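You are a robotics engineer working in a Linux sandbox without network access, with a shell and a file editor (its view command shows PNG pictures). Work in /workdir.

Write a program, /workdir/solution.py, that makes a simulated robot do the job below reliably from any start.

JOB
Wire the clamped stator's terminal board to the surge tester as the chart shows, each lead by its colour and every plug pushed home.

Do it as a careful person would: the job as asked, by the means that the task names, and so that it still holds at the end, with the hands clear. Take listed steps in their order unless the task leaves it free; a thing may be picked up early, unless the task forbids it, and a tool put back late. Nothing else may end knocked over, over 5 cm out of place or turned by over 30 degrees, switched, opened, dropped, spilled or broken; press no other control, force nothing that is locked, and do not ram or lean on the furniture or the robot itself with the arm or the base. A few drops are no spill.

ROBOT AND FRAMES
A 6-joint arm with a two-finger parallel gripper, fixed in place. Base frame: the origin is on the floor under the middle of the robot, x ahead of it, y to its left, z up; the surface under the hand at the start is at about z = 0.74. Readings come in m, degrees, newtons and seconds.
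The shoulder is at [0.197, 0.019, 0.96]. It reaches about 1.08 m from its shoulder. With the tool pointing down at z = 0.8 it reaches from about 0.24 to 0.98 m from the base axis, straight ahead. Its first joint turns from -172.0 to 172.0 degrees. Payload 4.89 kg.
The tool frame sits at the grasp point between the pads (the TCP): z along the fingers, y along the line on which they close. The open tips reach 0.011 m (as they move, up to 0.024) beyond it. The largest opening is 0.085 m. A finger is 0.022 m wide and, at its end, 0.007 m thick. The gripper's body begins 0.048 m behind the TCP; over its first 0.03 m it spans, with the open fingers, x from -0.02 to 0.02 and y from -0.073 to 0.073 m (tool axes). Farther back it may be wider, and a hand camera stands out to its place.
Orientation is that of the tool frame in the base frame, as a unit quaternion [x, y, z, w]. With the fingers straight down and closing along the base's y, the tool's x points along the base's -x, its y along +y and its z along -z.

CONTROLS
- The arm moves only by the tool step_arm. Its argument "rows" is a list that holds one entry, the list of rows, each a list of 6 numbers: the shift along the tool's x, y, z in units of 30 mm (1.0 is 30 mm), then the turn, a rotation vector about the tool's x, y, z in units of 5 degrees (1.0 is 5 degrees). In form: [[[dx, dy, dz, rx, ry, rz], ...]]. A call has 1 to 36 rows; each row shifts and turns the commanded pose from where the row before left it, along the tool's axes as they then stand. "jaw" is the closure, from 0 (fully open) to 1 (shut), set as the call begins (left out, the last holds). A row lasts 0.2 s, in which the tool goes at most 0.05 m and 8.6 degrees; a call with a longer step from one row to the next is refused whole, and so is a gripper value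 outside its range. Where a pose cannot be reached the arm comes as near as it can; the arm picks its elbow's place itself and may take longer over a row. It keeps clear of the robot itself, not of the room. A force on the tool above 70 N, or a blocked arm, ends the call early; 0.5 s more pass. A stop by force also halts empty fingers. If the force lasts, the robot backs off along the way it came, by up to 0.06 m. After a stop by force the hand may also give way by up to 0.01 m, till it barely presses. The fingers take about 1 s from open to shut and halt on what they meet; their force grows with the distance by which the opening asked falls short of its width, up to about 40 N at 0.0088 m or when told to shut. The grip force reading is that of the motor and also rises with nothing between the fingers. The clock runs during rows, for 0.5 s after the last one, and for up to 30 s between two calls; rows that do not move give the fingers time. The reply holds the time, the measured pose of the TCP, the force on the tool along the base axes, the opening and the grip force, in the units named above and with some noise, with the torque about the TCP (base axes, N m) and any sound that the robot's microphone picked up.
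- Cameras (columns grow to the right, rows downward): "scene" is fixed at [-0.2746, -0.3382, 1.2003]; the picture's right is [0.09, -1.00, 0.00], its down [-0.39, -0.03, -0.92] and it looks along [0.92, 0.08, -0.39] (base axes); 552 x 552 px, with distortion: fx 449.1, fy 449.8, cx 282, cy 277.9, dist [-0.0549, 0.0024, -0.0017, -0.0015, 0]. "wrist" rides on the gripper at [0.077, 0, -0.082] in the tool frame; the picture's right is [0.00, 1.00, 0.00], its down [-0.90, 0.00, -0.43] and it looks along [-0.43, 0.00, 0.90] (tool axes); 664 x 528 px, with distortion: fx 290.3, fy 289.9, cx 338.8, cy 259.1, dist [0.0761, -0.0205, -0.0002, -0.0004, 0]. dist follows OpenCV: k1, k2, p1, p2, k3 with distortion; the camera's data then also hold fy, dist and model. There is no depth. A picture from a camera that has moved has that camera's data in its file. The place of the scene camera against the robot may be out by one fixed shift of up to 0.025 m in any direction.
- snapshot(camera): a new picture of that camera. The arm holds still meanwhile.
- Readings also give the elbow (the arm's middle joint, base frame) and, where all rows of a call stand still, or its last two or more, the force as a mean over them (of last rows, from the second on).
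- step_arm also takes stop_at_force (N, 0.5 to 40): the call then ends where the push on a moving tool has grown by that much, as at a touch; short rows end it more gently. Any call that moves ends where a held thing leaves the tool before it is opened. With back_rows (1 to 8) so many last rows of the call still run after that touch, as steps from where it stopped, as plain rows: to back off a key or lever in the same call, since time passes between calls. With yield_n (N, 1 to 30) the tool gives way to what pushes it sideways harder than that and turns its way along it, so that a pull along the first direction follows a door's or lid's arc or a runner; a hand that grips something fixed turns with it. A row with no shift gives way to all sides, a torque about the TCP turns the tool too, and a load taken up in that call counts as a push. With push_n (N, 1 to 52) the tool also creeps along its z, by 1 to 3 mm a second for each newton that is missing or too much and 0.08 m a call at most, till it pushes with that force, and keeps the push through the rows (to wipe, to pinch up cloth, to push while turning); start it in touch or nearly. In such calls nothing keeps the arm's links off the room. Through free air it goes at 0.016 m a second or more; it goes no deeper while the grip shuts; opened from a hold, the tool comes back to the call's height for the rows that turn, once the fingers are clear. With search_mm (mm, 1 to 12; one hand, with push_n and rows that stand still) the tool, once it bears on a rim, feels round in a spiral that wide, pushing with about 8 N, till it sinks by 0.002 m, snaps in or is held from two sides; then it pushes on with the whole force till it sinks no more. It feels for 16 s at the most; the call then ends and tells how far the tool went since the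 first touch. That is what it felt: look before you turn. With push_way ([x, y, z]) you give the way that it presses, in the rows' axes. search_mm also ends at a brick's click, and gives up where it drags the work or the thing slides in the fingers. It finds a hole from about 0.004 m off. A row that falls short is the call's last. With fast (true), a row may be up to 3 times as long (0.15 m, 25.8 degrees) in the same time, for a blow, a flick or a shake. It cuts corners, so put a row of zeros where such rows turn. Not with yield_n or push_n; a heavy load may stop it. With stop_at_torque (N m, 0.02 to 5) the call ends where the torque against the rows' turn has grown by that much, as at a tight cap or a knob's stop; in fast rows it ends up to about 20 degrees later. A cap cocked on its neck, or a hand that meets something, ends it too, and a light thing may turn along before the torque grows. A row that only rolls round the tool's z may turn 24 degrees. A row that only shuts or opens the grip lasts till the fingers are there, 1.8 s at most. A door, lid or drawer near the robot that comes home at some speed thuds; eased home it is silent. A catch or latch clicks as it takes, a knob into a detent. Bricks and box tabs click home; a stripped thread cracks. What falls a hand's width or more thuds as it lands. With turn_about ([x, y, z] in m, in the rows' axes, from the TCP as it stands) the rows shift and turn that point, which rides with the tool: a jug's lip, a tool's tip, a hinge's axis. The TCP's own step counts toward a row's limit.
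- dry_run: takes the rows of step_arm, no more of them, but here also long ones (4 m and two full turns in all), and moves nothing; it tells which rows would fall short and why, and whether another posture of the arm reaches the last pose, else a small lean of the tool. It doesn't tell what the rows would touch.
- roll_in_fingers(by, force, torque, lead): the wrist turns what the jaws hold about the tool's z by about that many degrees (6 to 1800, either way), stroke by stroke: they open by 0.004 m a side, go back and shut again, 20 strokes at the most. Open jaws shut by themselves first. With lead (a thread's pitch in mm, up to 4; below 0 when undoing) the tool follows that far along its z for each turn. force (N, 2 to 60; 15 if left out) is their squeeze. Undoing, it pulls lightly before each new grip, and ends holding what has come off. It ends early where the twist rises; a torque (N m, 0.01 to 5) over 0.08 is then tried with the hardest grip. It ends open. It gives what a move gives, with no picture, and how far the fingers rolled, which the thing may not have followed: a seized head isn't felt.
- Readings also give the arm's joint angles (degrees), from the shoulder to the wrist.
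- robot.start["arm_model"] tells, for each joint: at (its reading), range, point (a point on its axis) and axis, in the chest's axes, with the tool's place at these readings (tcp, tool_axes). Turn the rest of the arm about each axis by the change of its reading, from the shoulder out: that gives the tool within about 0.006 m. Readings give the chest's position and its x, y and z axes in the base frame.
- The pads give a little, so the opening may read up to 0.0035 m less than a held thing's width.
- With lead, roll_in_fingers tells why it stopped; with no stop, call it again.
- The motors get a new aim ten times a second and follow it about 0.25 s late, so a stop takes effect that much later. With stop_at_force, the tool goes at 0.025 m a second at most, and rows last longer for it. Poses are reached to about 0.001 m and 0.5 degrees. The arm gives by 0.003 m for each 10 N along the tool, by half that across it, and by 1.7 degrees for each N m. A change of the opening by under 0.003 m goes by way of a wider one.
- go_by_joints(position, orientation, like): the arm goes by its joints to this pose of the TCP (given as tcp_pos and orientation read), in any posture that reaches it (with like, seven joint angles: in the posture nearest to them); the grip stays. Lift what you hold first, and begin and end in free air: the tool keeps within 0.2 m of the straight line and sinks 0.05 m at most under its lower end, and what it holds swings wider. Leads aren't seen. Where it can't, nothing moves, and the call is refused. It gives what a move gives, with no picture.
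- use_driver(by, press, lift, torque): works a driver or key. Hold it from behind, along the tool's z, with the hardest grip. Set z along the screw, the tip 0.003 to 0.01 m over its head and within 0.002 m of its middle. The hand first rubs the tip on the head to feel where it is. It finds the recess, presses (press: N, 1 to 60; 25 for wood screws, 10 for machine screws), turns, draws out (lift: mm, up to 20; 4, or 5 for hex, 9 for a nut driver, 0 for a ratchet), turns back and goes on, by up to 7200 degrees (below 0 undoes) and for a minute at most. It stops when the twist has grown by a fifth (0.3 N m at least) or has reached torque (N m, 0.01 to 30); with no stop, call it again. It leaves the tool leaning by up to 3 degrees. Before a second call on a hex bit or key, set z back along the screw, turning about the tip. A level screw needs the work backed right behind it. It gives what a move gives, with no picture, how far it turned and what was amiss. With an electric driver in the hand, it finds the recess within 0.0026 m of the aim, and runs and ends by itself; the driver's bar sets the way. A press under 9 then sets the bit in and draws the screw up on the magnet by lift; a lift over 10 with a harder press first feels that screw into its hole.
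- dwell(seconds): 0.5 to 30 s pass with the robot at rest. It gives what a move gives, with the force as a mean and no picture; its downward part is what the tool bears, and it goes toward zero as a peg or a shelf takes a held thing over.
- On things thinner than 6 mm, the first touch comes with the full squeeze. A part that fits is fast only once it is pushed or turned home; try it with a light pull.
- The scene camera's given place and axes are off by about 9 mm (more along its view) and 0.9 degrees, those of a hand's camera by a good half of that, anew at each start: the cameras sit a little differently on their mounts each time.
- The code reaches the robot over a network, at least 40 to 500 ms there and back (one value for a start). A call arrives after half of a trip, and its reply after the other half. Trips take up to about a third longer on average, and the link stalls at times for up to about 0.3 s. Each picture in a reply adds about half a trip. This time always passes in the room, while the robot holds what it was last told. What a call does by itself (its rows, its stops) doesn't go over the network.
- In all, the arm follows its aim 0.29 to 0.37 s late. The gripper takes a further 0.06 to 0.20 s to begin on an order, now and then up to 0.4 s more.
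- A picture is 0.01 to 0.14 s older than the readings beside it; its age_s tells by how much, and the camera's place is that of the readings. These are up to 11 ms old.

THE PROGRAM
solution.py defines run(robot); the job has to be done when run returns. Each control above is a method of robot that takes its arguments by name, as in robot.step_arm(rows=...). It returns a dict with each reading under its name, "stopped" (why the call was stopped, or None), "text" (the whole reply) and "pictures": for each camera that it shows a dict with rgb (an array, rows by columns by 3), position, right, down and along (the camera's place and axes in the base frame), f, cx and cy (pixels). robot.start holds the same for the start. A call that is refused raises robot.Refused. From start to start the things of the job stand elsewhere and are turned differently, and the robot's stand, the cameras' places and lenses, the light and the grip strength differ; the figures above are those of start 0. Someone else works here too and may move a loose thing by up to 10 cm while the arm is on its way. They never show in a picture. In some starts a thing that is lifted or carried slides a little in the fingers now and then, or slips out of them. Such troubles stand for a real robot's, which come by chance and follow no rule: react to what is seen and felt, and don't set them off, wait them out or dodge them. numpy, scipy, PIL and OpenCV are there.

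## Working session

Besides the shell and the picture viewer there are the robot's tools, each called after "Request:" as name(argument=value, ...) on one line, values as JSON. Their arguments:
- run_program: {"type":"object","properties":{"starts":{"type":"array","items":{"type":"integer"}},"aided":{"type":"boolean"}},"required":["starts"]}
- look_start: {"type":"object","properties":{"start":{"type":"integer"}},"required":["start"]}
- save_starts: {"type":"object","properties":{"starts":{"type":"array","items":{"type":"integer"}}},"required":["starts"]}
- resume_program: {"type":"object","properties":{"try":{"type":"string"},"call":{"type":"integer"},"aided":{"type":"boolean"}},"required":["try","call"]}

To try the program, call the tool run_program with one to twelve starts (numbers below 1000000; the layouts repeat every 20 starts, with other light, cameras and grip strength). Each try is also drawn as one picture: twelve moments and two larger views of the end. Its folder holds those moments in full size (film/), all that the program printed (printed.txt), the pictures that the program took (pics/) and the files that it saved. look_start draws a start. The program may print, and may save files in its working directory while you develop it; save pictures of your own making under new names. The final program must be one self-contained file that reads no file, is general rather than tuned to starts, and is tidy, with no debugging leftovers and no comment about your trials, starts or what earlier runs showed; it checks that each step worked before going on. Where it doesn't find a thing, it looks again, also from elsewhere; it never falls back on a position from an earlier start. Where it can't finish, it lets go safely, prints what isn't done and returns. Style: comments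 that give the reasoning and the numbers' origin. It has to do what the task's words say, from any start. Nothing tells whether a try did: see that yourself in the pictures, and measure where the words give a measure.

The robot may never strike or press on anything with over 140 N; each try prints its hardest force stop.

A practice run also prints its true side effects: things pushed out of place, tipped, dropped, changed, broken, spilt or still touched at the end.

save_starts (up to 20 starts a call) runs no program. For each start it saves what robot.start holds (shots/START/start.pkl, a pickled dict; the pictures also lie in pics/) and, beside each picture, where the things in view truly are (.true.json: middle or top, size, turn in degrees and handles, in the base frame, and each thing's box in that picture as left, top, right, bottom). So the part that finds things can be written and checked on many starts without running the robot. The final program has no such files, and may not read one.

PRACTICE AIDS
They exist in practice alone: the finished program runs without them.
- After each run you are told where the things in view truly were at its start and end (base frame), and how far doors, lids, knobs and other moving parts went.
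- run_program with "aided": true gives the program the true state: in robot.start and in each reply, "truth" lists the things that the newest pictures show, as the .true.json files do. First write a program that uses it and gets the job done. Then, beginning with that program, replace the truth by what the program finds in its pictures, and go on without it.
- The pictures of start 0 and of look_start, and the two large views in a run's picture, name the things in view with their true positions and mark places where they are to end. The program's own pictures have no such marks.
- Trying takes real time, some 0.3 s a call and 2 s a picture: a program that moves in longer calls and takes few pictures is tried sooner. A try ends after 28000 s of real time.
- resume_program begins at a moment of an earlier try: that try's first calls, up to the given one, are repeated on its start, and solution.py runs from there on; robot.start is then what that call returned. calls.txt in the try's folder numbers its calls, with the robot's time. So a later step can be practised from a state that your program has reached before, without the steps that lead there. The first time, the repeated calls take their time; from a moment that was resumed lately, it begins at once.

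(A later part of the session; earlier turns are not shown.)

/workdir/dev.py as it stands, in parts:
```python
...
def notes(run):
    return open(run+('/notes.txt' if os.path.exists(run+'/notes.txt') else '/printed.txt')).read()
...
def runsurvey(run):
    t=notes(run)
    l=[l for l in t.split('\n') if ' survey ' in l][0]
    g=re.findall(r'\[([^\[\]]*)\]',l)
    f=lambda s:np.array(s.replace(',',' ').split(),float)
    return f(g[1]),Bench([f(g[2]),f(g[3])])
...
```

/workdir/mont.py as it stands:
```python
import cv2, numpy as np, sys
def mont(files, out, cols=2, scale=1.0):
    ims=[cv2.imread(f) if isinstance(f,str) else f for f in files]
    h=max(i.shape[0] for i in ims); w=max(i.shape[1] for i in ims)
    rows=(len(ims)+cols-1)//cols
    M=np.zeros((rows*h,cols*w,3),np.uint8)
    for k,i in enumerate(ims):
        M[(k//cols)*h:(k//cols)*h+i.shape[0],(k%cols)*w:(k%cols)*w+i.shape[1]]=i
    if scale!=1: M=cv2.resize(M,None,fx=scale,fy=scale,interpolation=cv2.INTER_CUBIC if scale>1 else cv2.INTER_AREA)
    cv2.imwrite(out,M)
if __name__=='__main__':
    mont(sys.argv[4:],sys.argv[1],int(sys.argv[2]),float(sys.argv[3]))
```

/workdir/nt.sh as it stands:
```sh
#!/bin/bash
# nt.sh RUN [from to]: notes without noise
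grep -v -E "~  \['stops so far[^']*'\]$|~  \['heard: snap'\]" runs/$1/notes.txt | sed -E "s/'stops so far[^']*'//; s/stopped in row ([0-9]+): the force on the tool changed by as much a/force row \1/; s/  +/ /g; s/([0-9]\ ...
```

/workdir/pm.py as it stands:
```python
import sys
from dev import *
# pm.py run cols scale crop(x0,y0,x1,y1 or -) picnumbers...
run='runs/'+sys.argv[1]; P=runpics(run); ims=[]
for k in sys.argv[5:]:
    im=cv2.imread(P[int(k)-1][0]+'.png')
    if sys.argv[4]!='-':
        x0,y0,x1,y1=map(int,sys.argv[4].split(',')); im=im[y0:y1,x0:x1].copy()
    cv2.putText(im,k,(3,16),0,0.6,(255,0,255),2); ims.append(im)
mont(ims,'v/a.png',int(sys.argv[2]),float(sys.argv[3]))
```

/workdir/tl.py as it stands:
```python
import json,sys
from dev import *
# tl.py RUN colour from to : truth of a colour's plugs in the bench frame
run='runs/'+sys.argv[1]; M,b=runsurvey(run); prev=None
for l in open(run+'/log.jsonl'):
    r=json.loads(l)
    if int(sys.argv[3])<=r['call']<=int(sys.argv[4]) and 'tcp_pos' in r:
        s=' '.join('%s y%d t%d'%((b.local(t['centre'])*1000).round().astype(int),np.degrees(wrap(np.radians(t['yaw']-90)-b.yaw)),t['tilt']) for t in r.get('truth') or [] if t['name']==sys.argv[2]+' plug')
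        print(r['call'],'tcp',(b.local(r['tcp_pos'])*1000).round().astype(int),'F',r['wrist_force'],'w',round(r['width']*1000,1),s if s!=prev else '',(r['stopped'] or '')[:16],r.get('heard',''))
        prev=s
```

```bash
cd /workdir; python3 tl.py 015_start6 white 255 295; ./nt.sh 015_start6 251 275
```

```text
255 tcp [135 365  72] F [-0.2, 0.3, 0.1] w 23.9 [174 387   7] y145 t90 [152 355   7] y145 t90  
257 tcp [133 366  37] F [0.5, -0.7, 0.1] w 23.9   
258 tcp [135 368  23] F [-0.3, 0.1, -0.4] w 23.9   
259 tcp [135 368  23] F [-0.8, 0.2, -0.5] w 14.5 [174 387   7] y145 t90 [152 356   8] y146 t90  
260 tcp [ 20  33 213] F [0.5, 0.2, 0.3] w 14.5 [ 20 324   8] y-106 t90 [ 26  47 191] y72 t1  
262 tcp [  1  33 197] F [-0.2, 0.0, 0.7] w 14.5 [ 20 324   8] y-104 t90 [  6  47 175] y72 t1  
264 tcp [ 21  34 197] F [-0.2, 0.1, -0.2] w 14.5 [ 21 324   8] y-104 t90 [ 26  48 176] y72 t1  
265 tcp [21 35 97] F [0.2, 0.1, -0.2] w 14.5 [ 29 326   8] y-117 t90 [26 49 76] y72 t1  
266 tcp [21 34 81] F [0.9, -0.5, 1.5] w 14.5 [ 29 326   8] y-117 t90 [26 49 59] y72 t1 stopped in row 1 
267 tcp [21 34 76] F [-4.0, 1.1, 17.5] w 14.5 [ 29 326   8] y-117 t90 [26 49 55] y73 t1  snap
268 tcp [21 34 77] F [-2.0, -1.5, 4.5] w 14.5 [ 29 326   8] y-117 t90 [26 49 57] y73 t1  
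269 tcp [21 34 77] F [-0.9, -0.1, 0.1] w 23.8   
270 tcp [  8   1 125] F [0.1, -0.5, -0.2] w 23.8   
271 tcp [  9   2 219] F [-0.8, -0.9, -0.3] w 23.8   
272 tcp [-69 330 248] F [0.1, -0.3, -0.3] w 84.9   
274 tcp [-209  109  392] F [-0.1, -0.9, -0.5] w 84.9   
275 tcp [-208  108  390] F [-0.5, 0.0, -0.3] w 84.9   
276 tcp [ 19 305 114] F [-0.1, 0.0, 0.3] w 23.7   
277 tcp [ 18 305  73] F [-0.3, 0.1, -0.3] w 23.7   
279 tcp [ 20 307  34] F [0.1, -0.1, -0.1] w 23.7   
280 tcp [ 18 307  22] F [-0.6, -0.7, 0.3] w 23.7   
281 tcp [ 18 307  22] F [1.3, -1.2, -0.6] w 14.6 [ 29 327   8] y-116 t90 [26 49 57] y73 t1  
282 tcp [-123  113  207] F [0.9, 0.4, 0.6] w 14.6 [-108  124  188] y151 t48 [26 49 57] y73 t1  
283 tcp [-41 -95 216] F [0.4, -0.6, 0.3] w 14.6 [-26 -93 193] y49 t1 [26 49 57] y73 t1  
285 tcp [-61 -95 200] F [-0.3, 0.8, -0.4] w 14.6 [-46 -93 177] y49 t1 [26 49 57] y73 t1  
287 tcp [-41 -95 200] F [0.1, -0.3, 0.0] w 14.6 [-27 -92 177] y49 t1 [26 49 57] y73 t1  
288 tcp [-41 -95 100] F [0.4, 0.7, 0.5] w 14.6 [-26 -93  77] y49 t1 [26 49 57] y73 t1  
289 tcp [-40 -95  82] F [1.8, -1.4, 4.8] w 14.6 [-26 -93  59] y49 t1 [26 49 57] y73 t1  
290 tcp [-40 -95  75] F [1.1, -0.4, 16.1] w 14.6 [-26 -93  53] y49 t1 [26 49 57] y73 t1  snap
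291 tcp [-40 -95  75] F [3.3, -2.9, -3.1] w 14.6   
292 tcp [-41 -95  77] F [-0.5, -0.7, 0.4] w 23.8   
293 tcp [ -71 -101  127] F [0.1, 0.3, 0.2] w 23.8   
294 tcp [ -71 -101  219] F [0.3, 0.9, -0.3] w 23.8   
295 tcp [-155    1  269] F [0.5, -0.5, 0.1] w 84.7   
[251 p52 t872.6] seen whi 1.00 3.9, whi 1.00 3.6, []
[251 p52 t872.6] == white 2 connect 2 0
[251 p52 t872.6] plan 1 35.0 70.0 [0.162 0.348 0.007 ]
[256 p53 t893.5] near 0.939 [-0.339 0.440 0.268] -0.010
[259 p53 t900.3] grip 0.014 [-0.34 0.31 0.96]
[263 p55 t908.4] held [0.006 0. 0.036] [0.568 0. 0.822] 1.145 -0.4 0.2
[266 p55 t918.5] ~ stopped in row 10: the force on the tool changed by as much []
[266 p55 t918.5] in [0. 0. 0.] [-0.461 -0.138 5.992] [2.91 0.48 4.62]
[267 p55 t921.6] home [ 0.1 -0.1 1.392] [-3.41 1.04 17.31] 1
[273 p56 t938.0] seen whi 1.00 0.7, []
[273 p56 t938.0] == white 10 connect 1 0
[273 p56 t938.0] plan -1 30.0 10.0 [0.035 0.336 0.007]
```

```bash
cd /workdir; python3 tl.py 015_start11 blue 165 215;  ./nt.sh 015_start11 158 190
```

```text
165 tcp [-37  37 215] F [-0.5, 1.1, -0.4] w 15.2 [ 11 310   8] y-110 t88 [-27  49 193] y-140 t1  
167 tcp [-56  38 199] F [0.4, -1.0, 0.8] w 15.2 [ 11 310   8] y-110 t88 [-46  49 178] y-140 t1  
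169 tcp [-37  37 200] F [0.3, 0.4, -0.3] w 15.2 [ 13 309   8] y-111 t88 [-28  48 178] y-140 t1  
170 tcp [-36  38  99] F [0.0, 0.1, 0.2] w 15.2 [ 22 307   8] y-106 t90 [-27  49  78] y-140 t1  
171 tcp [-36  38  82] F [1.0, 1.8, 5.1] w 15.2 [ 23 306   8] y-106 t90 [-27  49  60] y-139 t1  
172 tcp [-37  38  77] F [-0.8, 1.3, 22.1] w 15.2 [ 23 306   8] y-106 t90 [-27  49  56] y-139 t2  
173 tcp [-36  37  93] F [0.1, 0.7, -0.5] w 15.2 [ 25 306   8] y-105 t90 [-27  48  71] y-140 t1  
174 tcp [-23  52  91] F [-0.8, 0.4, 0.1] w 15.2 [ 26 305   8] y-102 t90 [-13  63  69] y-140 t0  
175 tcp [-37  38  93] F [0.7, 0.0, -0.7] w 15.2 [ 26 305   8] y-102 t90 [-27  49  71] y-140 t0  
176 tcp [-36  38  81] F [-0.2, -1.2, 0.7] w 15.2 [ 26 305   8] y-102 t90 [-27  49  59] y-140 t1 stopped in row 9 
177 tcp [-37  38  77] F [-2.9, 2.1, 19.7] w 15.2 [ 25 306   8] y-101 t90 [-27  49  56] y-140 t1  
178 tcp [-36  38  76] F [-1.3, 2.6, 26.8] w 15.2 [ 25 306   8] y-101 t90 [-27  49  55] y-140 t0  
179 tcp [-36  39  92] F [-0.3, 0.5, 0.1] w 15.2 [ 26 305   8] y-101 t90 [-26  50  71] y-140 t1  
180 tcp [-96  39  90] F [0.1, 0.7, 0.0] w 15.2 [ 18 304   9] y-99 t85 [-87  50  70] y-140 t1  
181 tcp [-36  39  94] F [-0.1, 0.0, -0.1] w 15.2 [ 18 305   9] y-99 t85 [-27  50  73] y-140 t1  
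182 tcp [-36  38  83] F [3.0, 2.3, 3.1] w 15.2 [ 18 305   9] y-99 t85 [-27  49  62] y-140 t0  
183 tcp [-36  38  76] F [1.6, 0.6, 20.8] w 15.2 [ 18 304   9] y-99 t85 [-27  49  56] y-140 t1  
184 tcp [-36  38  75] F [-0.6, 2.8, 22.5] w 15.2 [ 18 304   9] y-99 t85 [-27  49  55] y-140 t1  snap
185 tcp [-37  39  76] F [-3.2, -1.6, 2.7] w 15.2 [ 18 304   9] y-99 t85 [-27  49  56] y-140 t1  
186 tcp [-37  39  76] F [0.2, 0.0, 0.4] w 23.3 [ 18 304   9] y-99 t85 [-27  50  56] y-140 t2  
187 tcp [-56  15 127] F [-0.8, -0.2, 1.0] w 23.3   
188 tcp [-57  15 219] F [-0.4, 0.3, 0.2] w 23.3   
189 tcp [-66 299 251] F [0.4, -0.4, -0.1] w 85.5   
191 tcp [ 15 284 142] F [0.0, 0.0, -0.7] w 23.7   
192 tcp [ 15 284  76] F [-0.3, -0.2, 0.6] w 23.7   
194 tcp [ 14 286  38] F [0.3, 0.7, 0.5] w 23.7   
195 tcp [ 16 286  25] F [-0.2, 0.4, -1.1] w 23.7   
196 tcp [ 16 286  25] F [-0.4, 0.8, 0.0] w 14.8 [ 19 304   9] y-99 t83 [-27  50  56] y-140 t2  
197 tcp [  20 -155  212] F [0.0, 0.0, -0.7] w 14.8 [  25 -140  191] y81 t4 [-27  50  56] y-139 t1  
199 tcp [   0 -154  196] F [-1.0, 1.2, 0.4] w 14.8 [   5 -140  175] y81 t4 [-27  50  56] y-139 t1  
201 tcp [  20 -153  196] F [0.5, 0.4, 0.2] w 14.8 [  25 -138  175] y81 t4 [-27  50  56] y-139 t1  
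202 tcp [  19 -153   96] F [0.0, 0.1, -0.6] w 14.8 [  24 -139   75] y81 t4 [-27  50  56] y-139 t1  
203 tcp [  21 -152   82] F [0.8, 0.4, -3.5] w 14.8 [  26 -138   62] y81 t4 [-27  50  56] y-139 t1 stopped in row 7 
204 tcp [  21 -152   75] F [4.6, -2.1, 17.5] w 14.8 [  26 -138   55] y81 t5 [-27  50  56] y-139 t1  
205 tcp [  21 -152   74] F [5.2, 0.0, 17.7] w 14.8 [  27 -137   53] y81 t5 [-27  50  56] y-139 t1  snap
206 tcp [  22 -152   74] F [2.4, -0.4, -5.2] w 14.8 [  27 -137   53] y81 t4 [-27  50  56] y-139 t1  
207 tcp [  22 -152   74] F [0.8, -0.4, 0.2] w 23.9 [  27 -136   53] y81 t1 [-27  50  56] y-139 t1  
208 tcp [   8 -189  122] F [-0.4, -0.7, -0.3] w 23.9   
209 tcp [   7 -190  160] F [0.1, 0.1, 0.4] w 23.9   
210 tcp [ -43 -194  186] F [-0.2, -0.1, -0.4] w 23.9   
211 tcp [-68 296 255] F [-0.5, 1.4, -0.5] w 85.2   
213 tcp [-22 335  72] F [0.5, 0.2, 0.4] w 24.0   
215 tcp [-23 335  35] F [-0.1, -0.2, 0.1] w 24.0   
[158 p37 t541.0] seen red 1.00 3.6, red 1.00 3.3, blu 1.00 2.0, blu 1.00 4.4, whi 1.00 4.4, whi 1.00 4.0, []
[158 p37 t541.0] == blue 5 connect 2 0
[158 p37 t541.0] plan -1 30.0 50.0 [-0.008 0.198 0.007]
[161 p38 t553.8] near 1.0 [ 1.003 -0.056 0.220] 0.010
[164 p38 t560.4] grip 0.015 [0.47 0.39 2.83]
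[168 p40 t580.8] held [0.004 0. 0.037] [0.502 0. 0.864] -0.573 -0.7 -0.3
[171 p40 t590.2] in [0. 0. 0.] [-0.632 0.447 6.115] [0.24 3.01 4.27]
[172 p40 t593.0] home [-0.1 0.2 1.515] [-0.32 1.7 21.66] 0
[173 p40 t595.7] rake 0 [-0.15 -0.17 -0.3 ]
[176 p40 t608.9] ~ force row 9 []
[176 p40 t608.9] in [0. 0. 0.] [0. 0.1 5.315] [ 3.01 -0.2 5.38]
[177 p40 t611.7] home [-0.2 0.2 1.415] [-2.18 1.62 20.49] 0
[178 p40 t613.4] home [0.5 0.1 0.415] [-1.39 1.71 25.63] 0
[179 p40 t616.1] rake 1 [0.01 0.03 0.01]
[182 p40 t628.5] in [0. 0. 0.] [ 0.7 -0.1 7.315] [2.43 2.05 3.7 ]
[183 p40 t631.3] home [-0.5 0.3 0.715] [ 1.8 1.31 20.25] 0
[184 p40 t633.0] home [-0.5 0.3 -0.484] [-0.31 1.69 23.23] 1
[190 p41 t649.4] seen red 1.00 3.6, red 1.00 3.4, blu 1.00 0.5, whi 1.00 4.4, whi 1.00 4.0, []
[190 p41 t649.4] == blue 8 connect 1 0
[190 p41 t649.4] plan -1 40.0 70.0 [0.020 0.317 0.007]
```

```bash
cd /workdir; cat > t28.py <<'E'
from dev import *
import sys
rows=[]
for run in sorted(glob.glob('runs/01[235]_*')):
    try: M,b=runsurvey(run)
    except Exception: continue
    R=[json.loads(l) for l in open(run+'/log.jsonl')]
    N=notes(run).split('\n')
    homes={}
    for l in N:
        m=re.match(r'\[(\d+) .*?\] home \[(.*?)\] \[(.*?)\] (\d+)',l)
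        if m: homes[int(m[1])]=(np.array(m[2].split(),float),np.array(m[3].split(),float),int(m[4]))
    for c,(off,F,sn) in homes.items():
        if sn and c+1 not in homes and c+3<len(R):
            a,u,o=R[c-1],R[c],R[c+1]
            if 'tcp_pos' not in o: continue
            T=[t for t in (R[c+1].get('truth') or []) if t['name'].endswith('plug') and np.linalg.norm(np.array(t['centre'])-o['tcp_pos'])<0.04]
            z=min([(np.linalg.norm(np.array(t['centre'][:2])-np.array(o['tcp_pos'][:2])),t['centre'][2]) for t in T],default=(0,np.nan))[1]
            rows.append((run[5:],c,off[2],F[2],(u['tcp_pos'][2]-a['tcp_pos'][2])*1000,u['wrist_force'][2],(o['tcp_pos'][2]-a['tcp_pos'][2])*1000,(z-0.793)*1000))
print(len(rows))
for r in sorted(rows,key=lambda r:-(r[4]+0.1*r[5]))[:28]: print('%-12s %4d off %.1f F %.1f | rise %.1f F %.1f | open %.1f | true %.1f'%r)
A=np.array([r[2:] for r in rows]); print(np.nanpercentile(A,[1,10,50,90,99],axis=0))
print([ (r[0],r[1],round(r[-1],1)) for r in rows if r[-1]>1.2])
E
python3 t28.py
```

```text
266
015_start6    267 off 1.4 F 17.3 | rise 1.3 F 4.5 | open 1.4 | true 4.0
015_start11   184 off -0.5 F 23.2 | rise 0.6 F 2.7 | open 0.9 | true 3.0
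015_start14   586 off -0.2 F 22.6 | rise 0.5 F 2.0 | open -0.2 | true 2.0
015_start3    145 off -1.8 F 13.6 | rise 0.1 F 5.5 | open 0.1 | true 0.0
013_start9    151 off -0.7 F 21.6 | rise 0.0 F 6.4 | open 0.0 | true 0.0
013_start19   265 off -0.5 F 16.8 | rise 0.0 F 5.7 | open 0.2 | true 0.0
013_start2    119 off -1.8 F 15.7 | rise 0.1 F 4.7 | open 0.0 | true nan
015_start11   131 off -1.1 F 18.2 | rise 0.0 F 5.6 | open 0.0 | true 0.0
015_start17   321 off -0.4 F 19.1 | rise -0.1 F 6.2 | open 0.1 | true 0.0
013_start14   129 off -2.6 F 16.3 | rise 0.1 F 3.9 | open -1.0 | true 0.0
015_start1     30 off -0.6 F 16.9 | rise 0.0 F 4.9 | open 0.0 | true 0.0
015_start17   343 off -0.2 F 18.2 | rise 0.0 F 4.8 | open 0.0 | true 0.0
013_start2    180 off -0.8 F 15.1 | rise 0.1 F 3.7 | open 0.2 | true 0.0
013_start4    183 off -1.8 F 19.0 | rise -0.2 F 6.7 | open -0.2 | true 0.0
013_start5    127 off -1.0 F 15.4 | rise 0.0 F 4.6 | open -0.1 | true 0.0
015_start11    69 off -1.5 F 16.2 | rise 0.1 F 3.5 | open -0.9 | true 0.0
015_start15   273 off -1.0 F 16.1 | rise 0.0 F 4.4 | open 0.0 | true 0.0
013_start10   199 off -2.1 F 19.1 | rise -0.2 F 6.3 | open 0.4 | true 0.0
013_start14   364 off -2.0 F 17.7 | rise 0.0 F 4.2 | open -1.0 | true 0.0
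013_start4    163 off -1.7 F 13.3 | rise 0.0 F 4.2 | open 0.0 | true 0.0
015_start1     91 off -1.0 F 13.2 | rise 0.1 F 3.1 | open 0.0 | true 0.0
013_start2     52 off 0.3 F 16.6 | rise 0.1 F 3.1 | open -0.2 | true 0.0
015_start0    154 off -1.1 F 17.3 | rise 0.1 F 3.1 | open 0.1 | true 0.0
015_start12   142 off -0.8 F 15.9 | rise 0.1 F 3.1 | open -0.2 | true 0.0
013_start5    406 off -0.0 F 18.6 | rise 0.0 F 4.0 | open -0.8 | true 0.0
015_start15   344 off -0.8 F 14.2 | rise 0.0 F 4.0 | open -0.8 | true 0.0
015_start1    406 off 0.0 F 18.2 | rise -0.1 F 4.9 | open 0.6 | true 0.0
013_start10   257 off -0.7 F 18.4 | rise 0.2 F 1.9 | open 0.2 | true 0.0
[[-2.4208 12.21   -0.2    -5.235  -1.1     0.    ]
 [-1.6333 13.21   -0.1    -2.85   -0.3     0.    ]
 [-0.7717 15.685   0.      0.75    0.1     0.    ]
 [ 0.2033 18.725   0.1     3.75    0.9     0.    ]
 [ 1.01   22.3375  0.5     6.235   1.535   1.72  ]]
[('015_start11', 184, 3.0), ('015_start14', 586, 2.0), ('015_start6', 267, 4.0)]
```

```bash
cd /workdir; python3 pm.py 015_start11 2 1.0 - 39 40; cp v/a.png v/b.png; python3 pm.py 015_start6 2 1.0 - 54 55; python3 -c "
import cv2,numpy as np
cv2.imwrite('v/a.png',np.vstack([cv2.imread('v/b.png'),cv2.imread('v/a.png')]))"; for r in runs/01[235]_*; do echo -n "$r: "; grep -E " rake " $r/notes.txt | awk '{printf "%s ", $5}'; echo; done
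```

```text
runs/012_start0: 0 
runs/012_start1: 
runs/012_start12: 0 
runs/012_start17: 
runs/012_start2: 
runs/012_start4: 0 1 2 3 4 5 6 
runs/013_start10: 
runs/013_start13: 0 
runs/013_start14: 
runs/013_start16: 
runs/013_start17: 
runs/013_start18: 0 1 0 1 0 1 2 3 0 1 0 1 0 1 2 3 4 5 6 7 
runs/013_start19: 
runs/013_start2: 
runs/013_start4: 
runs/013_start5: 4 0 1 
runs/013_start7: 0 1 2 3 4 5 
runs/013_start9: 
runs/015_start0: 
runs/015_start1: 0 
runs/015_start11: 0 1 
runs/015_start12: 
runs/015_start14: 0 1 2 3 4 5 6 7 0 1 
runs/015_start15: 0 
runs/015_start16: 
runs/015_start17: 
runs/015_start18: 0 1 2 3 0 
runs/015_start3: 
runs/015_start6: 0 0 
runs/015_start8: 
```

View /workdir/v/a.png

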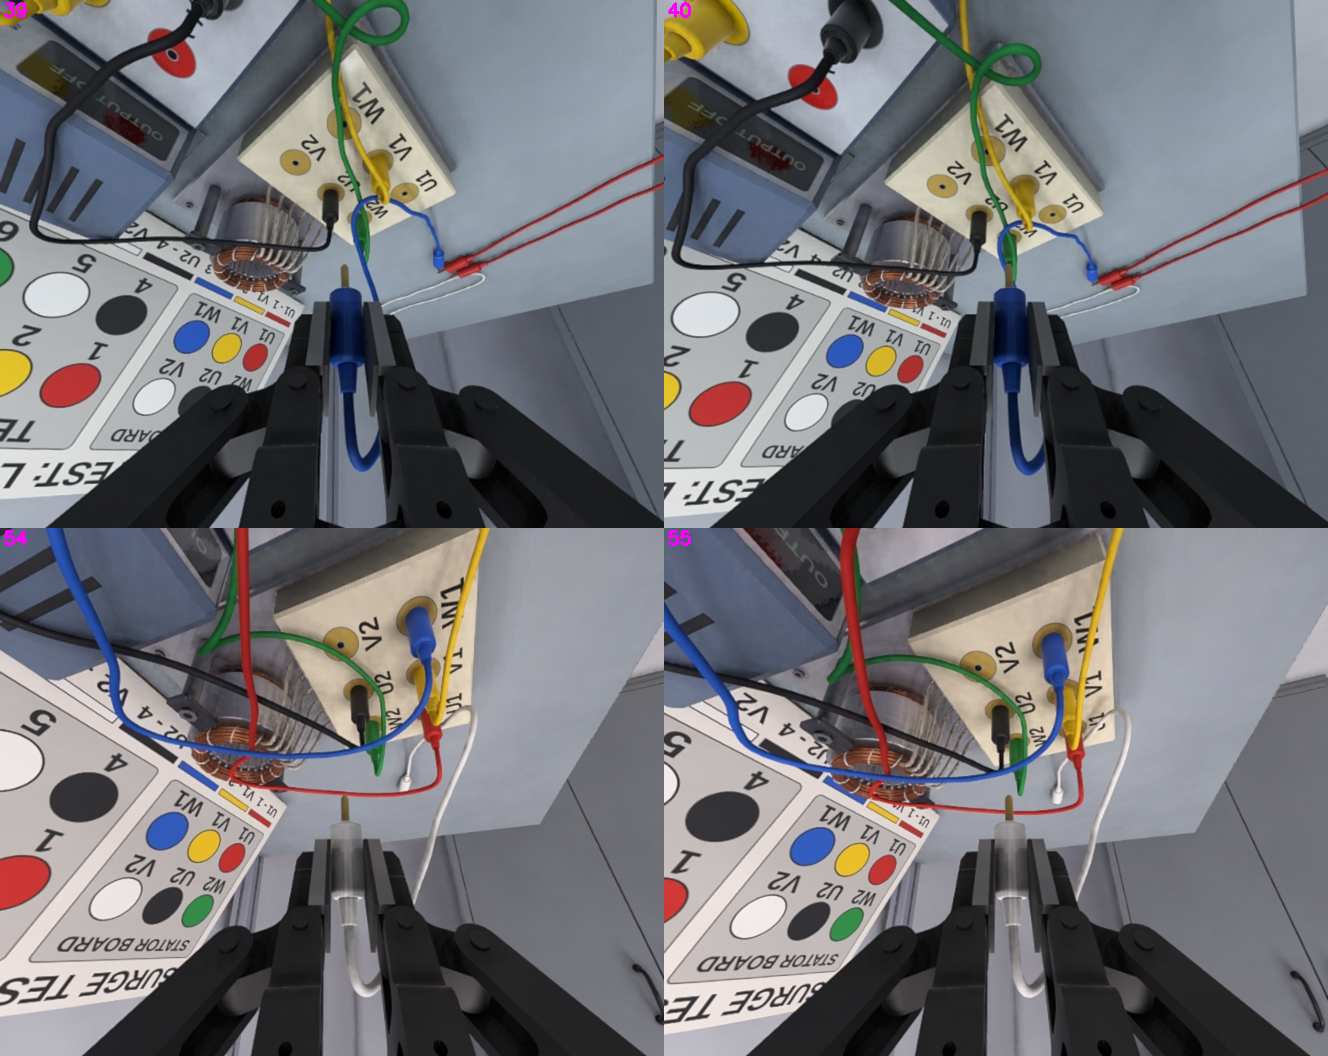

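```bash
cd /workdir; ./nt.sh 015_start14 | grep -v -E "force row|near|\] grip" | cut -c1-140 | head -230
```

```text
[9 p4 t21.6] survey 48 0.103 [-0.005 -0.000 0.002 -0.003 0.002 0.009] [array([ 0.440, 0.472, 0.780, -0.003]), array([ 0.440, 0.286, 0.780, -
[17 p8 t54.9] seen yel 1.00 2.0, yel 1.00 4.4, gre 1.00 6.1, gre 1.00 12.4, bla 1.00 7.5, bla 1.00 4.1, []
[19 p9 t65.0] == yellow 7 connect 2 0
[19 p9 t65.0] == yellow 7 move_plug 2 0
[19 p9 t65.0] == yellow 7 connect 2 0
[19 p9 t65.0] plan -1 45.0 -50.0 [ 0.043 -0.242 0.007]
[28 p12 t90.3] held [0.010 0. 0.035] [ 0.706 -0. 0.707] 0.0 -1.4 0.3
[31 p12 t97.6] in [0. 0. 0.] [0.039 0.728 5.760] [0.54 2.58 2.81]
[32 p12 t100.3] home [-0.4 0.1 -1.939] [-0.25 2.4 11.31] 1
[33 p12 t102.0] home [-0.5 0.2 -2.039] [-0.04 1.9 18.95] 1
[39 p13 t121.1] seen yel 1.00 -0.6, gre 1.00 6.1, gre 1.00 12.4, bla 1.00 7.5, bla 1.00 4.1, []
[41 p14 t134.4] == yellow 4 connect 1 0
[41 p14 t134.4] == yellow 4 move_plug 1 0
[41 p14 t134.4] == yellow 4 draw_cable 1 0
[41 p14 t134.4] draw 45 [-0.099 -0.150 0.002 ] [-0.082 0.193 0. ] [-0.130 -0.067 0.002 ] -1 0 0.261
[44 p15 t153.1] cable 0.909 0.0
[55 p16 t185.5] seen yel 1.00 -1.3, gre 1.00 6.1, gre 1.00 9.4, bla 0.97 7.6, bla 0.94 4.4, []
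[57 p17 t193.5] == yellow 4 connect 1 1
[57 p17 t193.5] plan 1 30.0 50.0 [-0.132 -0.101 0.007]
[69 p20 t245.5] held [ 0.003 -0. 0.037] [0.497 0. 0.867] 0.0 -0.4 -0.4
[72 p20 t252.3] in [0. 0. 0.] [-0.186 0.064 8.651] [-0.6 1.2 -3.5]
[73 p20 t255.4] home [ 0.1 0.3 -0.548] [-4.9 -2.47 9.88] 1
[74 p20 t257.1] home [ 0. 0.2 -0.648] [-5.82 -3.08 14.8 ] 1
[78 p20 t263.9] hooked [ 1.5 0.5 -2.8] [-0.054 0.058 0.129]
[80 p20 t268.9] hooked [-0.6 -0.3 -1.9] [-0.033 0.085 0.127]
[82 p20 t272.9] hooked [ 0.5 -0.4 -1.4] [-0.033 0.085 0.129]
[84 p20 t276.9] hooked [ 1.1 -0.8 -2. ] [-0.032 0.085 0.130]
[86 p20 t282.5] hooked [ 2.2 1.1 -3.4] [-0.063 0.047 0.126]
[88 p20 t287.9] hooked [ 1.6 0.2 -4.9] [-0.041 0.073 0.132]
[90 p20 t297.3] hooked [-0.1 -0.9 -5.2] [0.012 0.029 0.200]
[92 p20 t309.2] ~ ['heard: pop, thud']
[93 p21 t309.2] seen gre 1.00 6.1, gre 1.00 9.4, bla 1.00 7.5, bla 1.00 4.1, []
[93 p21 t309.2] == black 9 connect 2 0
[93 p21 t309.2] plan -1 45.0 -40.0 [ 0.051 -0.422 0.007]
[104 p24 t340.6] held [ 0.008 -0. 0.036 ] [ 0.705 -0. 0.708] 0.0 -1.0 0.5
[107 p24 t349.9] in [0. 0. 0.] [-0.065 0.266 6.231] [-0.37 -0.29 2.52]
[108 p24 t352.6] home [ 0. 0.4 -1.768] [-2.92 -1.33 12.67] 1
[119 p25 t386.2] check 4 0.000
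[125 p26 t402.5] seen yel 0.91 0.3, gre 1.00 6.4, gre 1.00 3.0, bla 1.00 4.4, []
[127 p27 t413.8] == yellow 4 connect 1 0
[127 p27 t413.8] == yellow 4 move_plug 1 0
[127 p27 t413.8] move [-0.040 -0.233 0.007] [-0. -0.33 0.007] -15.617 -0.016 -1 0 0.261
[137 p28 t449.8] lean 35.0 -20.0 [-0.101 0.244 -0.292]
[144 p31 t479.6] held [ 0.006 -0. 0.037] [0.576 0. 0.816] 2.864 -3.9 0.1
[147 p31 t488.7] in [0. 0. 0.] [ 0.888 -0.382 6.593] [0.1 0.8 0.4]
[148 p31 t491.6] home [-0.7 0.3 -0.206] [-0.56 -0.26 14.45] 1
[162 p36 t541.9] seen red 0.97 9.3, red 0.91 4.0, blu 1.00 7.6, blu 1.00 2.3, bla 0.94 -2.1, []
[164 p37 t549.2] == black 1 connect 1 0
[164 p37 t549.2] == black 1 move_plug 1 0
[164 p37 t549.2] == black 1 draw_cable 1 0
[164 p37 t549.2] == black black haul 1 0
[164 p37 t549.2] haul black 1 [-0.074 0.27 0.022] -20.0
[172 p37 t585.8] ~ ['heard: pop']
[175 p37 t651.0] ~ stopped in row 10: the force on the tool changed by as much []
[181 p38 t667.7] seen gre 1.00 6.4, gre 1.00 6.1, ['bla', 'bla']
[184 p39 t684.4] == green 11 connect 2 0
[184 p39 t684.4] == green 11 connect 2 0
[184 p39 t684.4] == green 11 move_plug 2 0
[184 p39 t684.4] move [ 0.022 -0.315 0.007] [ 0.12 -0.33 0.007] -3.548 0.016 -1 0 0.261
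[198 p41 t729.6] seen gre 1.00 4.1, gre 0.97 4.4, ['bla', 'bla']
[200 p42 t737.5] == green 11 connect 2 1
[200 p42 t737.5] plan -1 30.0 -50.0 [ 0.081 -0.383 0.007]
[210 p45 t775.4] held [0.004 0. 0.037 ] [ 0.504 -0. 0.863] -1.145 -0.7 0.3
[213 p45 t783.8] in [0. 0. 0.] [ 0.162 -0.337 14.257] [-0.4 1.1 0.1]
[214 p45 t786.7] in [-0.960 1.152 -0. ] [0.062 0.763 5.857] [0.35 0.23 3.05]
[215 p45 t789.4] home [-0.3 0.3 -1.142] [ 0.14 -0.43 16.01] 1
[221 p46 t804.7] seen gre 1.00 0.1, ['bla', 'bla']
[221 p46 t804.7] == green 0 connect 1 0
[221 p46 t804.7] plan -1 45.0 -20.0 [ 0.034 -0.264 0.007]
[232 p49 t853.8] held [ 0.009 -0. 0.036] [ 0.706 -0. 0.707] 18.907 -0.4 0.4
[233 p49 t879.1] trouble the plug has slid in the fingers
[239 p50 t890.0] seen gre 1.00 0.9, bla 0.76 4.3, []
[241 p51 t899.1] == green 0 connect 1 1
[241 p51 t899.1] == green 0 move_plug 1 1
[241 p51 t899.1] move [ 0.016 -0.252 0.007] [ 0.12 -0.27 0.007] 4.937 -0.016 -1 0 0.261
[250 p52 t930.1] lean 30.0 -10.0 [-0.936 -0.517 0.357]
[257 p55 t967.6] held [ 0.004 -0. 0.038] [0.497 0. 0.867] -0.573 -4.2 -0.4
[260 p55 t977.0] in [0. 0. 0.] [-1.34 -0.281 6.475] [-1.95 -0.32 3.9 ]
[261 p55 t979.7] home [-0.1 0.2 -0.424] [-3.71 -2.35 17.18] 1
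[267 p56 t996.4] seen red 0.76 4.9, red 0.76 16.7, blu 1.00 13.7, blu 0.94 5.6, whi 1.00 10.7, whi 0.97 13.6, bla 0.88 3.8, bla 1.00 6.7, []
[269 p57 t1006.9] == black 1 connect 1 1
[269 p57 t1006.9] plan 1 30.0 10.0 [-0.056 0.265 0.007 ]
[280 p60 t1058.6] held [0.004 0. 0.036] [0.499 0. 0.866] -8.021 0.6 -0.4
[283 p60 t1068.0] in [0. 0. 0.] [-1.169 -0.049 8.086] [-2.04 -0.09 4.11]
[284 p60 t1070.7] home [0.4 0. 2.486] [-3.4 -0.09 16.44] 0
[285 p60 t1072.4] home [0.4 0. 2.386] [-3.98 -1.07 21.16] 0
[286 p60 t1075.0] rake 0 [0.08 0.15 0.05]
[289 p60 t1088.1] in [0. 0. 0.] [0.1 0.2 7.686] [-0.79 -0.14 3.72]
[290 p60 t1090.8] home [ 0.4 -0.4 2.386] [-3.37 -0.63 16.81] 0
[291 p60 t1092.5] home [ 0.3 -0.2 2.286] [-3.18 -2.93 21.09] 0
[292 p60 t1095.1] rake 1 [ 0.09 -0.07 -0.33]
[295 p60 t1103.7] in [0. 0. 0.] [0. 0.2 7.486] [-0.41 -1.13 3.91]
[296 p60 t1106.4] home [ 0.3 -0.3 2.286] [ 0.31 -2.41 16.83] 0
[297 p60 t1108.1] home [ 0.3 -0.2 2.086] [-2.52 -3.72 23.1 ] 0
[302 p62 t1116.5] held [ 0.002 -0.000 0.038] [ 0.374 -0. 0.927] -3.437 -1.3 0.0
[305 p62 t1125.1] in [0. 0. 0.] [-0.095 0.792 5.986] [ 1.5 0.2 -2.2]
[306 p62 t1128.0] home [ 0. -0.2 2.486] [-3.4 0.43 16.76] 0
[307 p62 t1129.7] home [ 0. -0.2 2.286] [-3.95 0.25 20.9 ] 0
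[308 p62 t1131.4] home [-0.1 -0.3 1.586] [-4.06 -0.97 26.51] 0
[309 p62 t1134.3] rake 2 [-0.09 0.16 0.05]
[313 p62 t1152.5] in [0. 0. 0.] [-1.3 -0.4 8.286] [-0.3 -0.2 0.1]
[314 p62 t1155.6] home [0.6 0.2 2.486] [-3.82 -2.83 19.33] 0
[315 p62 t1157.3] home [1. 0.4 1.986] [-3.83 -2.91 23.25] 0
[316 p62 t1160.0] rake 3 [-0.25 0.16 0.17]
[319 p62 t1169.0] in [0. 0. 0.] [0.6 0.1 7.486] [1.21 0.44 3.52]
[320 p62 t1171.7] home [0.3 0.3 2.586] [ 0.04 -1.73 19.48] 0
[321 p62 t1173.4] home [0.3 0.3 2.186] [-1.01 -1.87 23. ] 0
[326 p64 t1181.8] held [0.002 0. 0.038] [ 0.374 -0. 0.927] -4.583 -0.7 -0.1
[329 p64 t1191.1] in [0. 0. 0.] [0.329 0.243 5.986] [ 1.4 1.7 -3.1]
[330 p64 t1194.0] home [-0.2 0. 2.786] [-2.73 -0.32 16.52] 0
[331 p64 t1195.7] home [-0.1 0. 2.286] [-3.17 -1. 20.16] 0
[332 p64 t1197.4] home [-0.2 -0.2 1.386] [-1.96 -1.6 23.6 ] 0
[333 p64 t1200.3] rake 4 [ 0.27 -0.01 -0.13]
[337 p64 t1223.5] in [0. 0. 0.] [-0.4 -0.1 7.486] [-1.14 0.81 3.56]
[338 p64 t1226.3] home [0.2 0. 2.286] [-3.22 -1.79 18.94] 0
[339 p64 t1228.0] home [0.4 0.1 1.586] [-3.92 -2.22 22.94] 0
[340 p64 t1230.7] rake 5 [-0.31 0.02 -0.17]
[343 p64 t1239.3] in [0. 0. 0.] [0.2 0.2 7.386] [-0.9 1.72 3.82]
[344 p64 t1242.0] home [-0.1 -0.2 2.186] [-3.52 -0.89 18.97] 0
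[345 p64 t1243.7] home [0.3 0. 1.286] [-4.06 -1.35 22.89] 0
[350 p66 t1252.1] held [ 0.002 -0.000 0.038] [ 0.374 -0. 0.927] -2.864 -0.7 0.7
[353 p66 t1260.1] in [0. 0. 0.] [0.471 0.830 5.186] [ 2.4 1.7 -2.5]
[354 p66 t1262.8] home [-0.1 0. 2.686] [-0.81 0.84 13.89] 0
[355 p66 t1264.5] home [-0.1 -0.2 2.186] [-0.6 -0.12 19.35] 0
[356 p66 t1266.2] home [-0.3 0. 1.186] [-0.84 -3.02 23.63] 0
[357 p66 t1269.1] rake 6 [ 0.05 -0.06 -0.22]
[361 p66 t1295.4] in [0. 0. 0.] [-0.5 0.2 7.386] [-0.36 -0.27 2.99]
[362 p66 t1298.1] home [0.4 0.2 2.486] [-2.59 -3.17 17.32] 0
[363 p66 t1299.8] home [0.2 0.1 1.886] [-2.93 -3.98 21.16] 0
[364 p66 t1302.5] rake 7 [ 0.09 -0.02 -0.02]
[367 p66 t1314.0] in [0. 0. 0.] [-0.6 0.2 8.286] [-1. -0.5 -0.1]
[368 p66 t1317.2] home [0.1 0.3 2.786] [-3.35 -3.2 17.27] 0
[369 p66 t1318.8] home [0. 0.4 2.586] [-4.2 -4.42 23.1 ] 0
[372 p66 t1345.5] trouble the plug did not go into its socket
[377 p67 t1354.7] seen red 0.88 4.3, red 0.82 13.4, blu 0.94 8.6, blu 0.94 8.0, whi 0.94 16.7, whi 0.94 11.0, bla 0.91 7.5, []
[379 p68 t1363.0] == red 3 connect 2 0
[379 p68 t1363.0] == red 3 move_plug 2 0
[379 p68 t1363.0] move [0.046 0.366 0.007] [0.03 0.39 0.007] 6.565 0.016 1 0 0.261
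[391 p70 t1390.3] seen red 1.00 4.8, red 0.97 13.1, blu 0.94 8.6, blu 0.94 8.0, whi 0.94 4.7, whi 0.94 11.0, bla 0.91 7.5, []
[391 p70 t1390.3] == white 2 connect 2 0
[391 p70 t1390.3] plan -1 30.0 50.0 [0.098 0.453 0.007]
[402 p73 t1429.2] held [0.004 0. 0.037] [0.500 0. 0.866 ] -2.864 0.5 -0.2
[405 p73 t1438.3] in [0. 0. 0.] [-0.528 0.350 9.251] [-0.26 3.28 3.96]
[406 p73 t1441.0] home [ 0. 0. -0.948] [-0.86 3.07 9.09] 1
[407 p73 t1442.7] home [-0.1 -0.1 -1.048] [-1.66 2.65 15.34] 1
[413 p74 t1458.7] seen red 1.00 4.8, red 0.97 2.8, blu 1.00 8.3, blu 0.97 10.8, whi 0.94 1.3, []
[413 p74 t1458.7] == white 10 connect 1 0
[413 p74 t1458.7] plan -1 30.0 80.0 [-0.041 0.362 0.007]
[423 p77 t1505.7] held [0.004 0. 0.037] [ 0.501 -0. 0.865] 0.573 -0.3 -0.8
[426 p77 t1515.1] ~ stopped in row 11: the force on the tool changed by as much []
[426 p77 t1515.1] in [0. 0. 0.] [ 0.266 -0.598 6.017] [ 1.47 -2.87 6.03]
[427 p77 t1518.0] home [-0.1 -0.3 -0.482] [ 1.17 -1.14 17.8 ] 1
[433 p78 t1533.7] seen red 0.91 5.3, red 0.76 3.8, blu 0.97 4.8, blu 0.94 11.6, []
[435 p79 t1541.4] == red 3 connect 2 1
[435 p79 t1541.4] == red 3 connect 2 1
[435 p79 t1541.4] == red 3 move_plug 2 1
[435 p79 t1541.4] == red 3 draw_cable 2 1
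[435 p79 t1541.4] == red 3 move_plug 2 1
[435 p79 t1541.4] move [-0.026 0.240 0.007] [-0.09 0.27 0.007] -1.642 0.016 1 0 0.261
[450 p81 t1589.5] seen red 1.00 5.4, red 0.94 3.3, blu 1.00 11.3, blu 1.00 4.6, []
[452 p82 t1599.6] == red 3 connect 2 2
[452 p82 t1599.6] == red 3 draw_cable 2 2
[452 p82 t1599.6] == red 3 move_plug 2 2
[452 p82 t1599.6] == red red haul 2 2
[452 p82 t1599.6] == red 3 connect 2 2
[452 p82 t1599.6] plan -1 45.0 80.0 [-0.079 0.281 0.006]
[464 p85 t1650.8] held [0.010 0. 0.035] [0.704 0. 0.71 ] -0.573 -0.4 -0.6
[467 p85 t1660.0] in [0. 0. 0.] [-0.144 0.081 5.846] [-2.25 -0.17 3.25]
[468 p85 t1662.7] home [ 0.1 0.3 -0.953] [-1.33 -1.97 14.34] 1
[474 p86 t1678.9] seen red 0.88 0.3, blu 0.97 5.5, blu 0.94 4.9, []
[476 p87 t1686.9] == red 6 connect 1 0
[476 p87 t1686.9] == red 6 move_plug 1 0
[476 p87 t1686.9] == red 6 draw_cable 1 0
[476 p87 t1686.9] == red red haul 1 0
[476 p87 t1686.9] haul red 1 [-0.074 0.27 0.022] -30.0
[484 p87 t1718.9] ~ ['heard: pop']
[485 p87 t1736.3] ~ stopped in row 15: the force on the tool changed by as much []
[492 p88 t1767.7] seen red 0.91 4.7, red 0.79 2.1, blu 0.85 1.5, bla 1.00 3.2, []
[494 p89 t1776.2] trouble no loose blue plug was seen
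[497 p90 t1784.8] seen red 0.76 3.5, bla 0.94 5.6, bla 0.76 2.1, ['red', 'blu']
[499 p91 t1794.3] == black 1 connect 2 2
[499 p91 t1794.3] == black 1 connect 2 2
[499 p91 t1794.3] plan -1 45.0 -10.0 [-0.054 0.260 0.007]
[511 p94 t1846.9] held [0.008 0. 0.035] [0.702 0. 0.711] -10.313 -0.3 0.4
[514 p94 t1855.2] in [0. 0. 0.] [ 0.013 -0.337 14.274] [-0.6 -0.1 0.5]
[515 p94 t1857.3] in [-1.476 0.265 -0. ] [-0.787 0.562 14.374] [0.5 0.2 1.3]
[516 p94 t1860.2] in [ 1.476 -0.265 0. ] [2.413 0.262 6.474] [-1.92 -0.73 3.98]
[517 p94 t1862.9] home [-0.3 -0.2 1.274] [-2.24 -1.96 19.11] 0
[518 p94 t1864.6] home [-0.4 -0.1 0.574] [-2.74 -2.23 23.29] 0
[519 p94 t1867.3] rake 0 [ 0.16 -0.07 -0.19]
[522 p94 t1880.2] in [0. 0. 0.] [-0.3 -0.1 6.574] [-0.07 -0.45 3.69]
[523 p94 t1882.9] home [0.1 0.1 1.174] [-0.66 -1.66 18.1 ] 0
[524 p94 t1884.6] home [-0.3 0. 0.774] [-0.53 -1.66 22.47] 0
[525 p94 t1887.3] rake 1 [-0.03 -0.3 -0.13]
[528 p94 t1895.8] in [0. 0. 0.] [ 0.2 -0.1 6.774] [-0.54 -0.13 3.62]
[529 p94 t1898.5] home [-0.1 0. 1.374] [-0.35 -1.05 17.42] 0
[530 p94 t1900.2] home [-0.3 -0.1 0.674] [-0.14 -1.43 22.54] 0
[535 p96 t1908.7] held [0.005 0.000 0.037] [ 0.563 -0. 0.826 ] 0.573 0.3 0.0
[538 p96 t1916.8] in [0. 0. 0.] [ 0.362 0.187 14.374] [-0.1 0.4 1. ]
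[539 p96 t1918.8] in [-1.478 -0.255 0. ] [-3.037 0.587 14.174] [0.2 0. 0.6]
[540 p96 t1920.8] in [-0.985 -0.170 0. ] [-1.737 -0.812 14.174] [-0.3 0.4 1.2]
[541 p96 t1923.9] in [1.970 0.340 0. ] [2.062 0.787 6.874] [ 0.42 -0.77 4.28]
[542 p96 t1926.6] home [ 0.2 0.1 -1.525] [ 0.37 -1.16 11.96] 1
[543 p96 t1928.3] home [ 0.2 0.1 -1.525] [ 0.33 -1.63 16.69] 1
[549 p97 t1944.2] seen bla 0.94 -0.3, ['blu']
[551 p98 t1949.8] == black 9 connect 1 0
[551 p98 t1949.8] == black 9 move_plug 1 0
[551 p98 t1949.8] move [-0.097 0.191 0.007] [-0.12 0.24 0.007] 89.793 -0.016 1 0 0.0
[563 p99 t1992.9] lean 35.0 -10.0 [-0.582 -0.268 -0.092]
[565 p100 t1994.6] trouble the fingers closed to 7.1 mm, not on what they were meant for alone
[569 p101 t2001.2] seen bla 0.76 1.1, []
[571 p102 t2008.3] == black 9 connect 1 1
[571 p102 t2008.3] plan 1 35.0 -10.0 [-0.124 0.184 0.007]
[581 p105 t2053.8] held [ 0.005 -0. 0.038] [0.569 0. 0.821] -3.437 0.0 0.0
[584 p105 t2063.2] in [0. 0. 0.] [-1.172 0.792 5.850] [ 0.02 -0.25 3.48]
[585 p105 t2065.9] home [0.5 0.1 0.350] [-0.43 -1.61 18.65] 0
[586 p105 t2067.6] home [ 1.3 0. -0.249] [-0.24 -2.13 22.63] 1
[592 p106 t2084.5] seen red 0.91 4.4, blu 0.82 2.7, []
[594 p107 t2091.7] == blue 5 connect 1 1
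[594 p107 t2091.7] == blue 5 move_plug 1 1
[594 p107 t2091.7] == blue 5 draw_cable 1 1
[594 p107 t2091.7] == blue blue haul 1 1
[594 p107 t2091.7] trouble the blue plug lies where the hand cannot get at it
[597 p108 t2097.9] seen blu 0.85 2.9, ['red']
[599 p109 t2105.6] trouble no loose blue plug was seen
[602 p110 t2113.6] seen red 0.82 7.9, []
[604 p111 t2121.8] trouble no loose red plug was seen
[609 p113 t2136.4] seen red 0.97 1.5, []
[611 p114 t2145.7] == red 3 connect 1 2
[611 p114 t2145.7] plan -1 35.0 -20.0 [-0.083 0.067 0.007]
```

```bash
cd /workdir; python3 pm.py 015_start14 3 0.9 - 20 56 60 62 64 88 90 106 107
```

```text
(no output)
```

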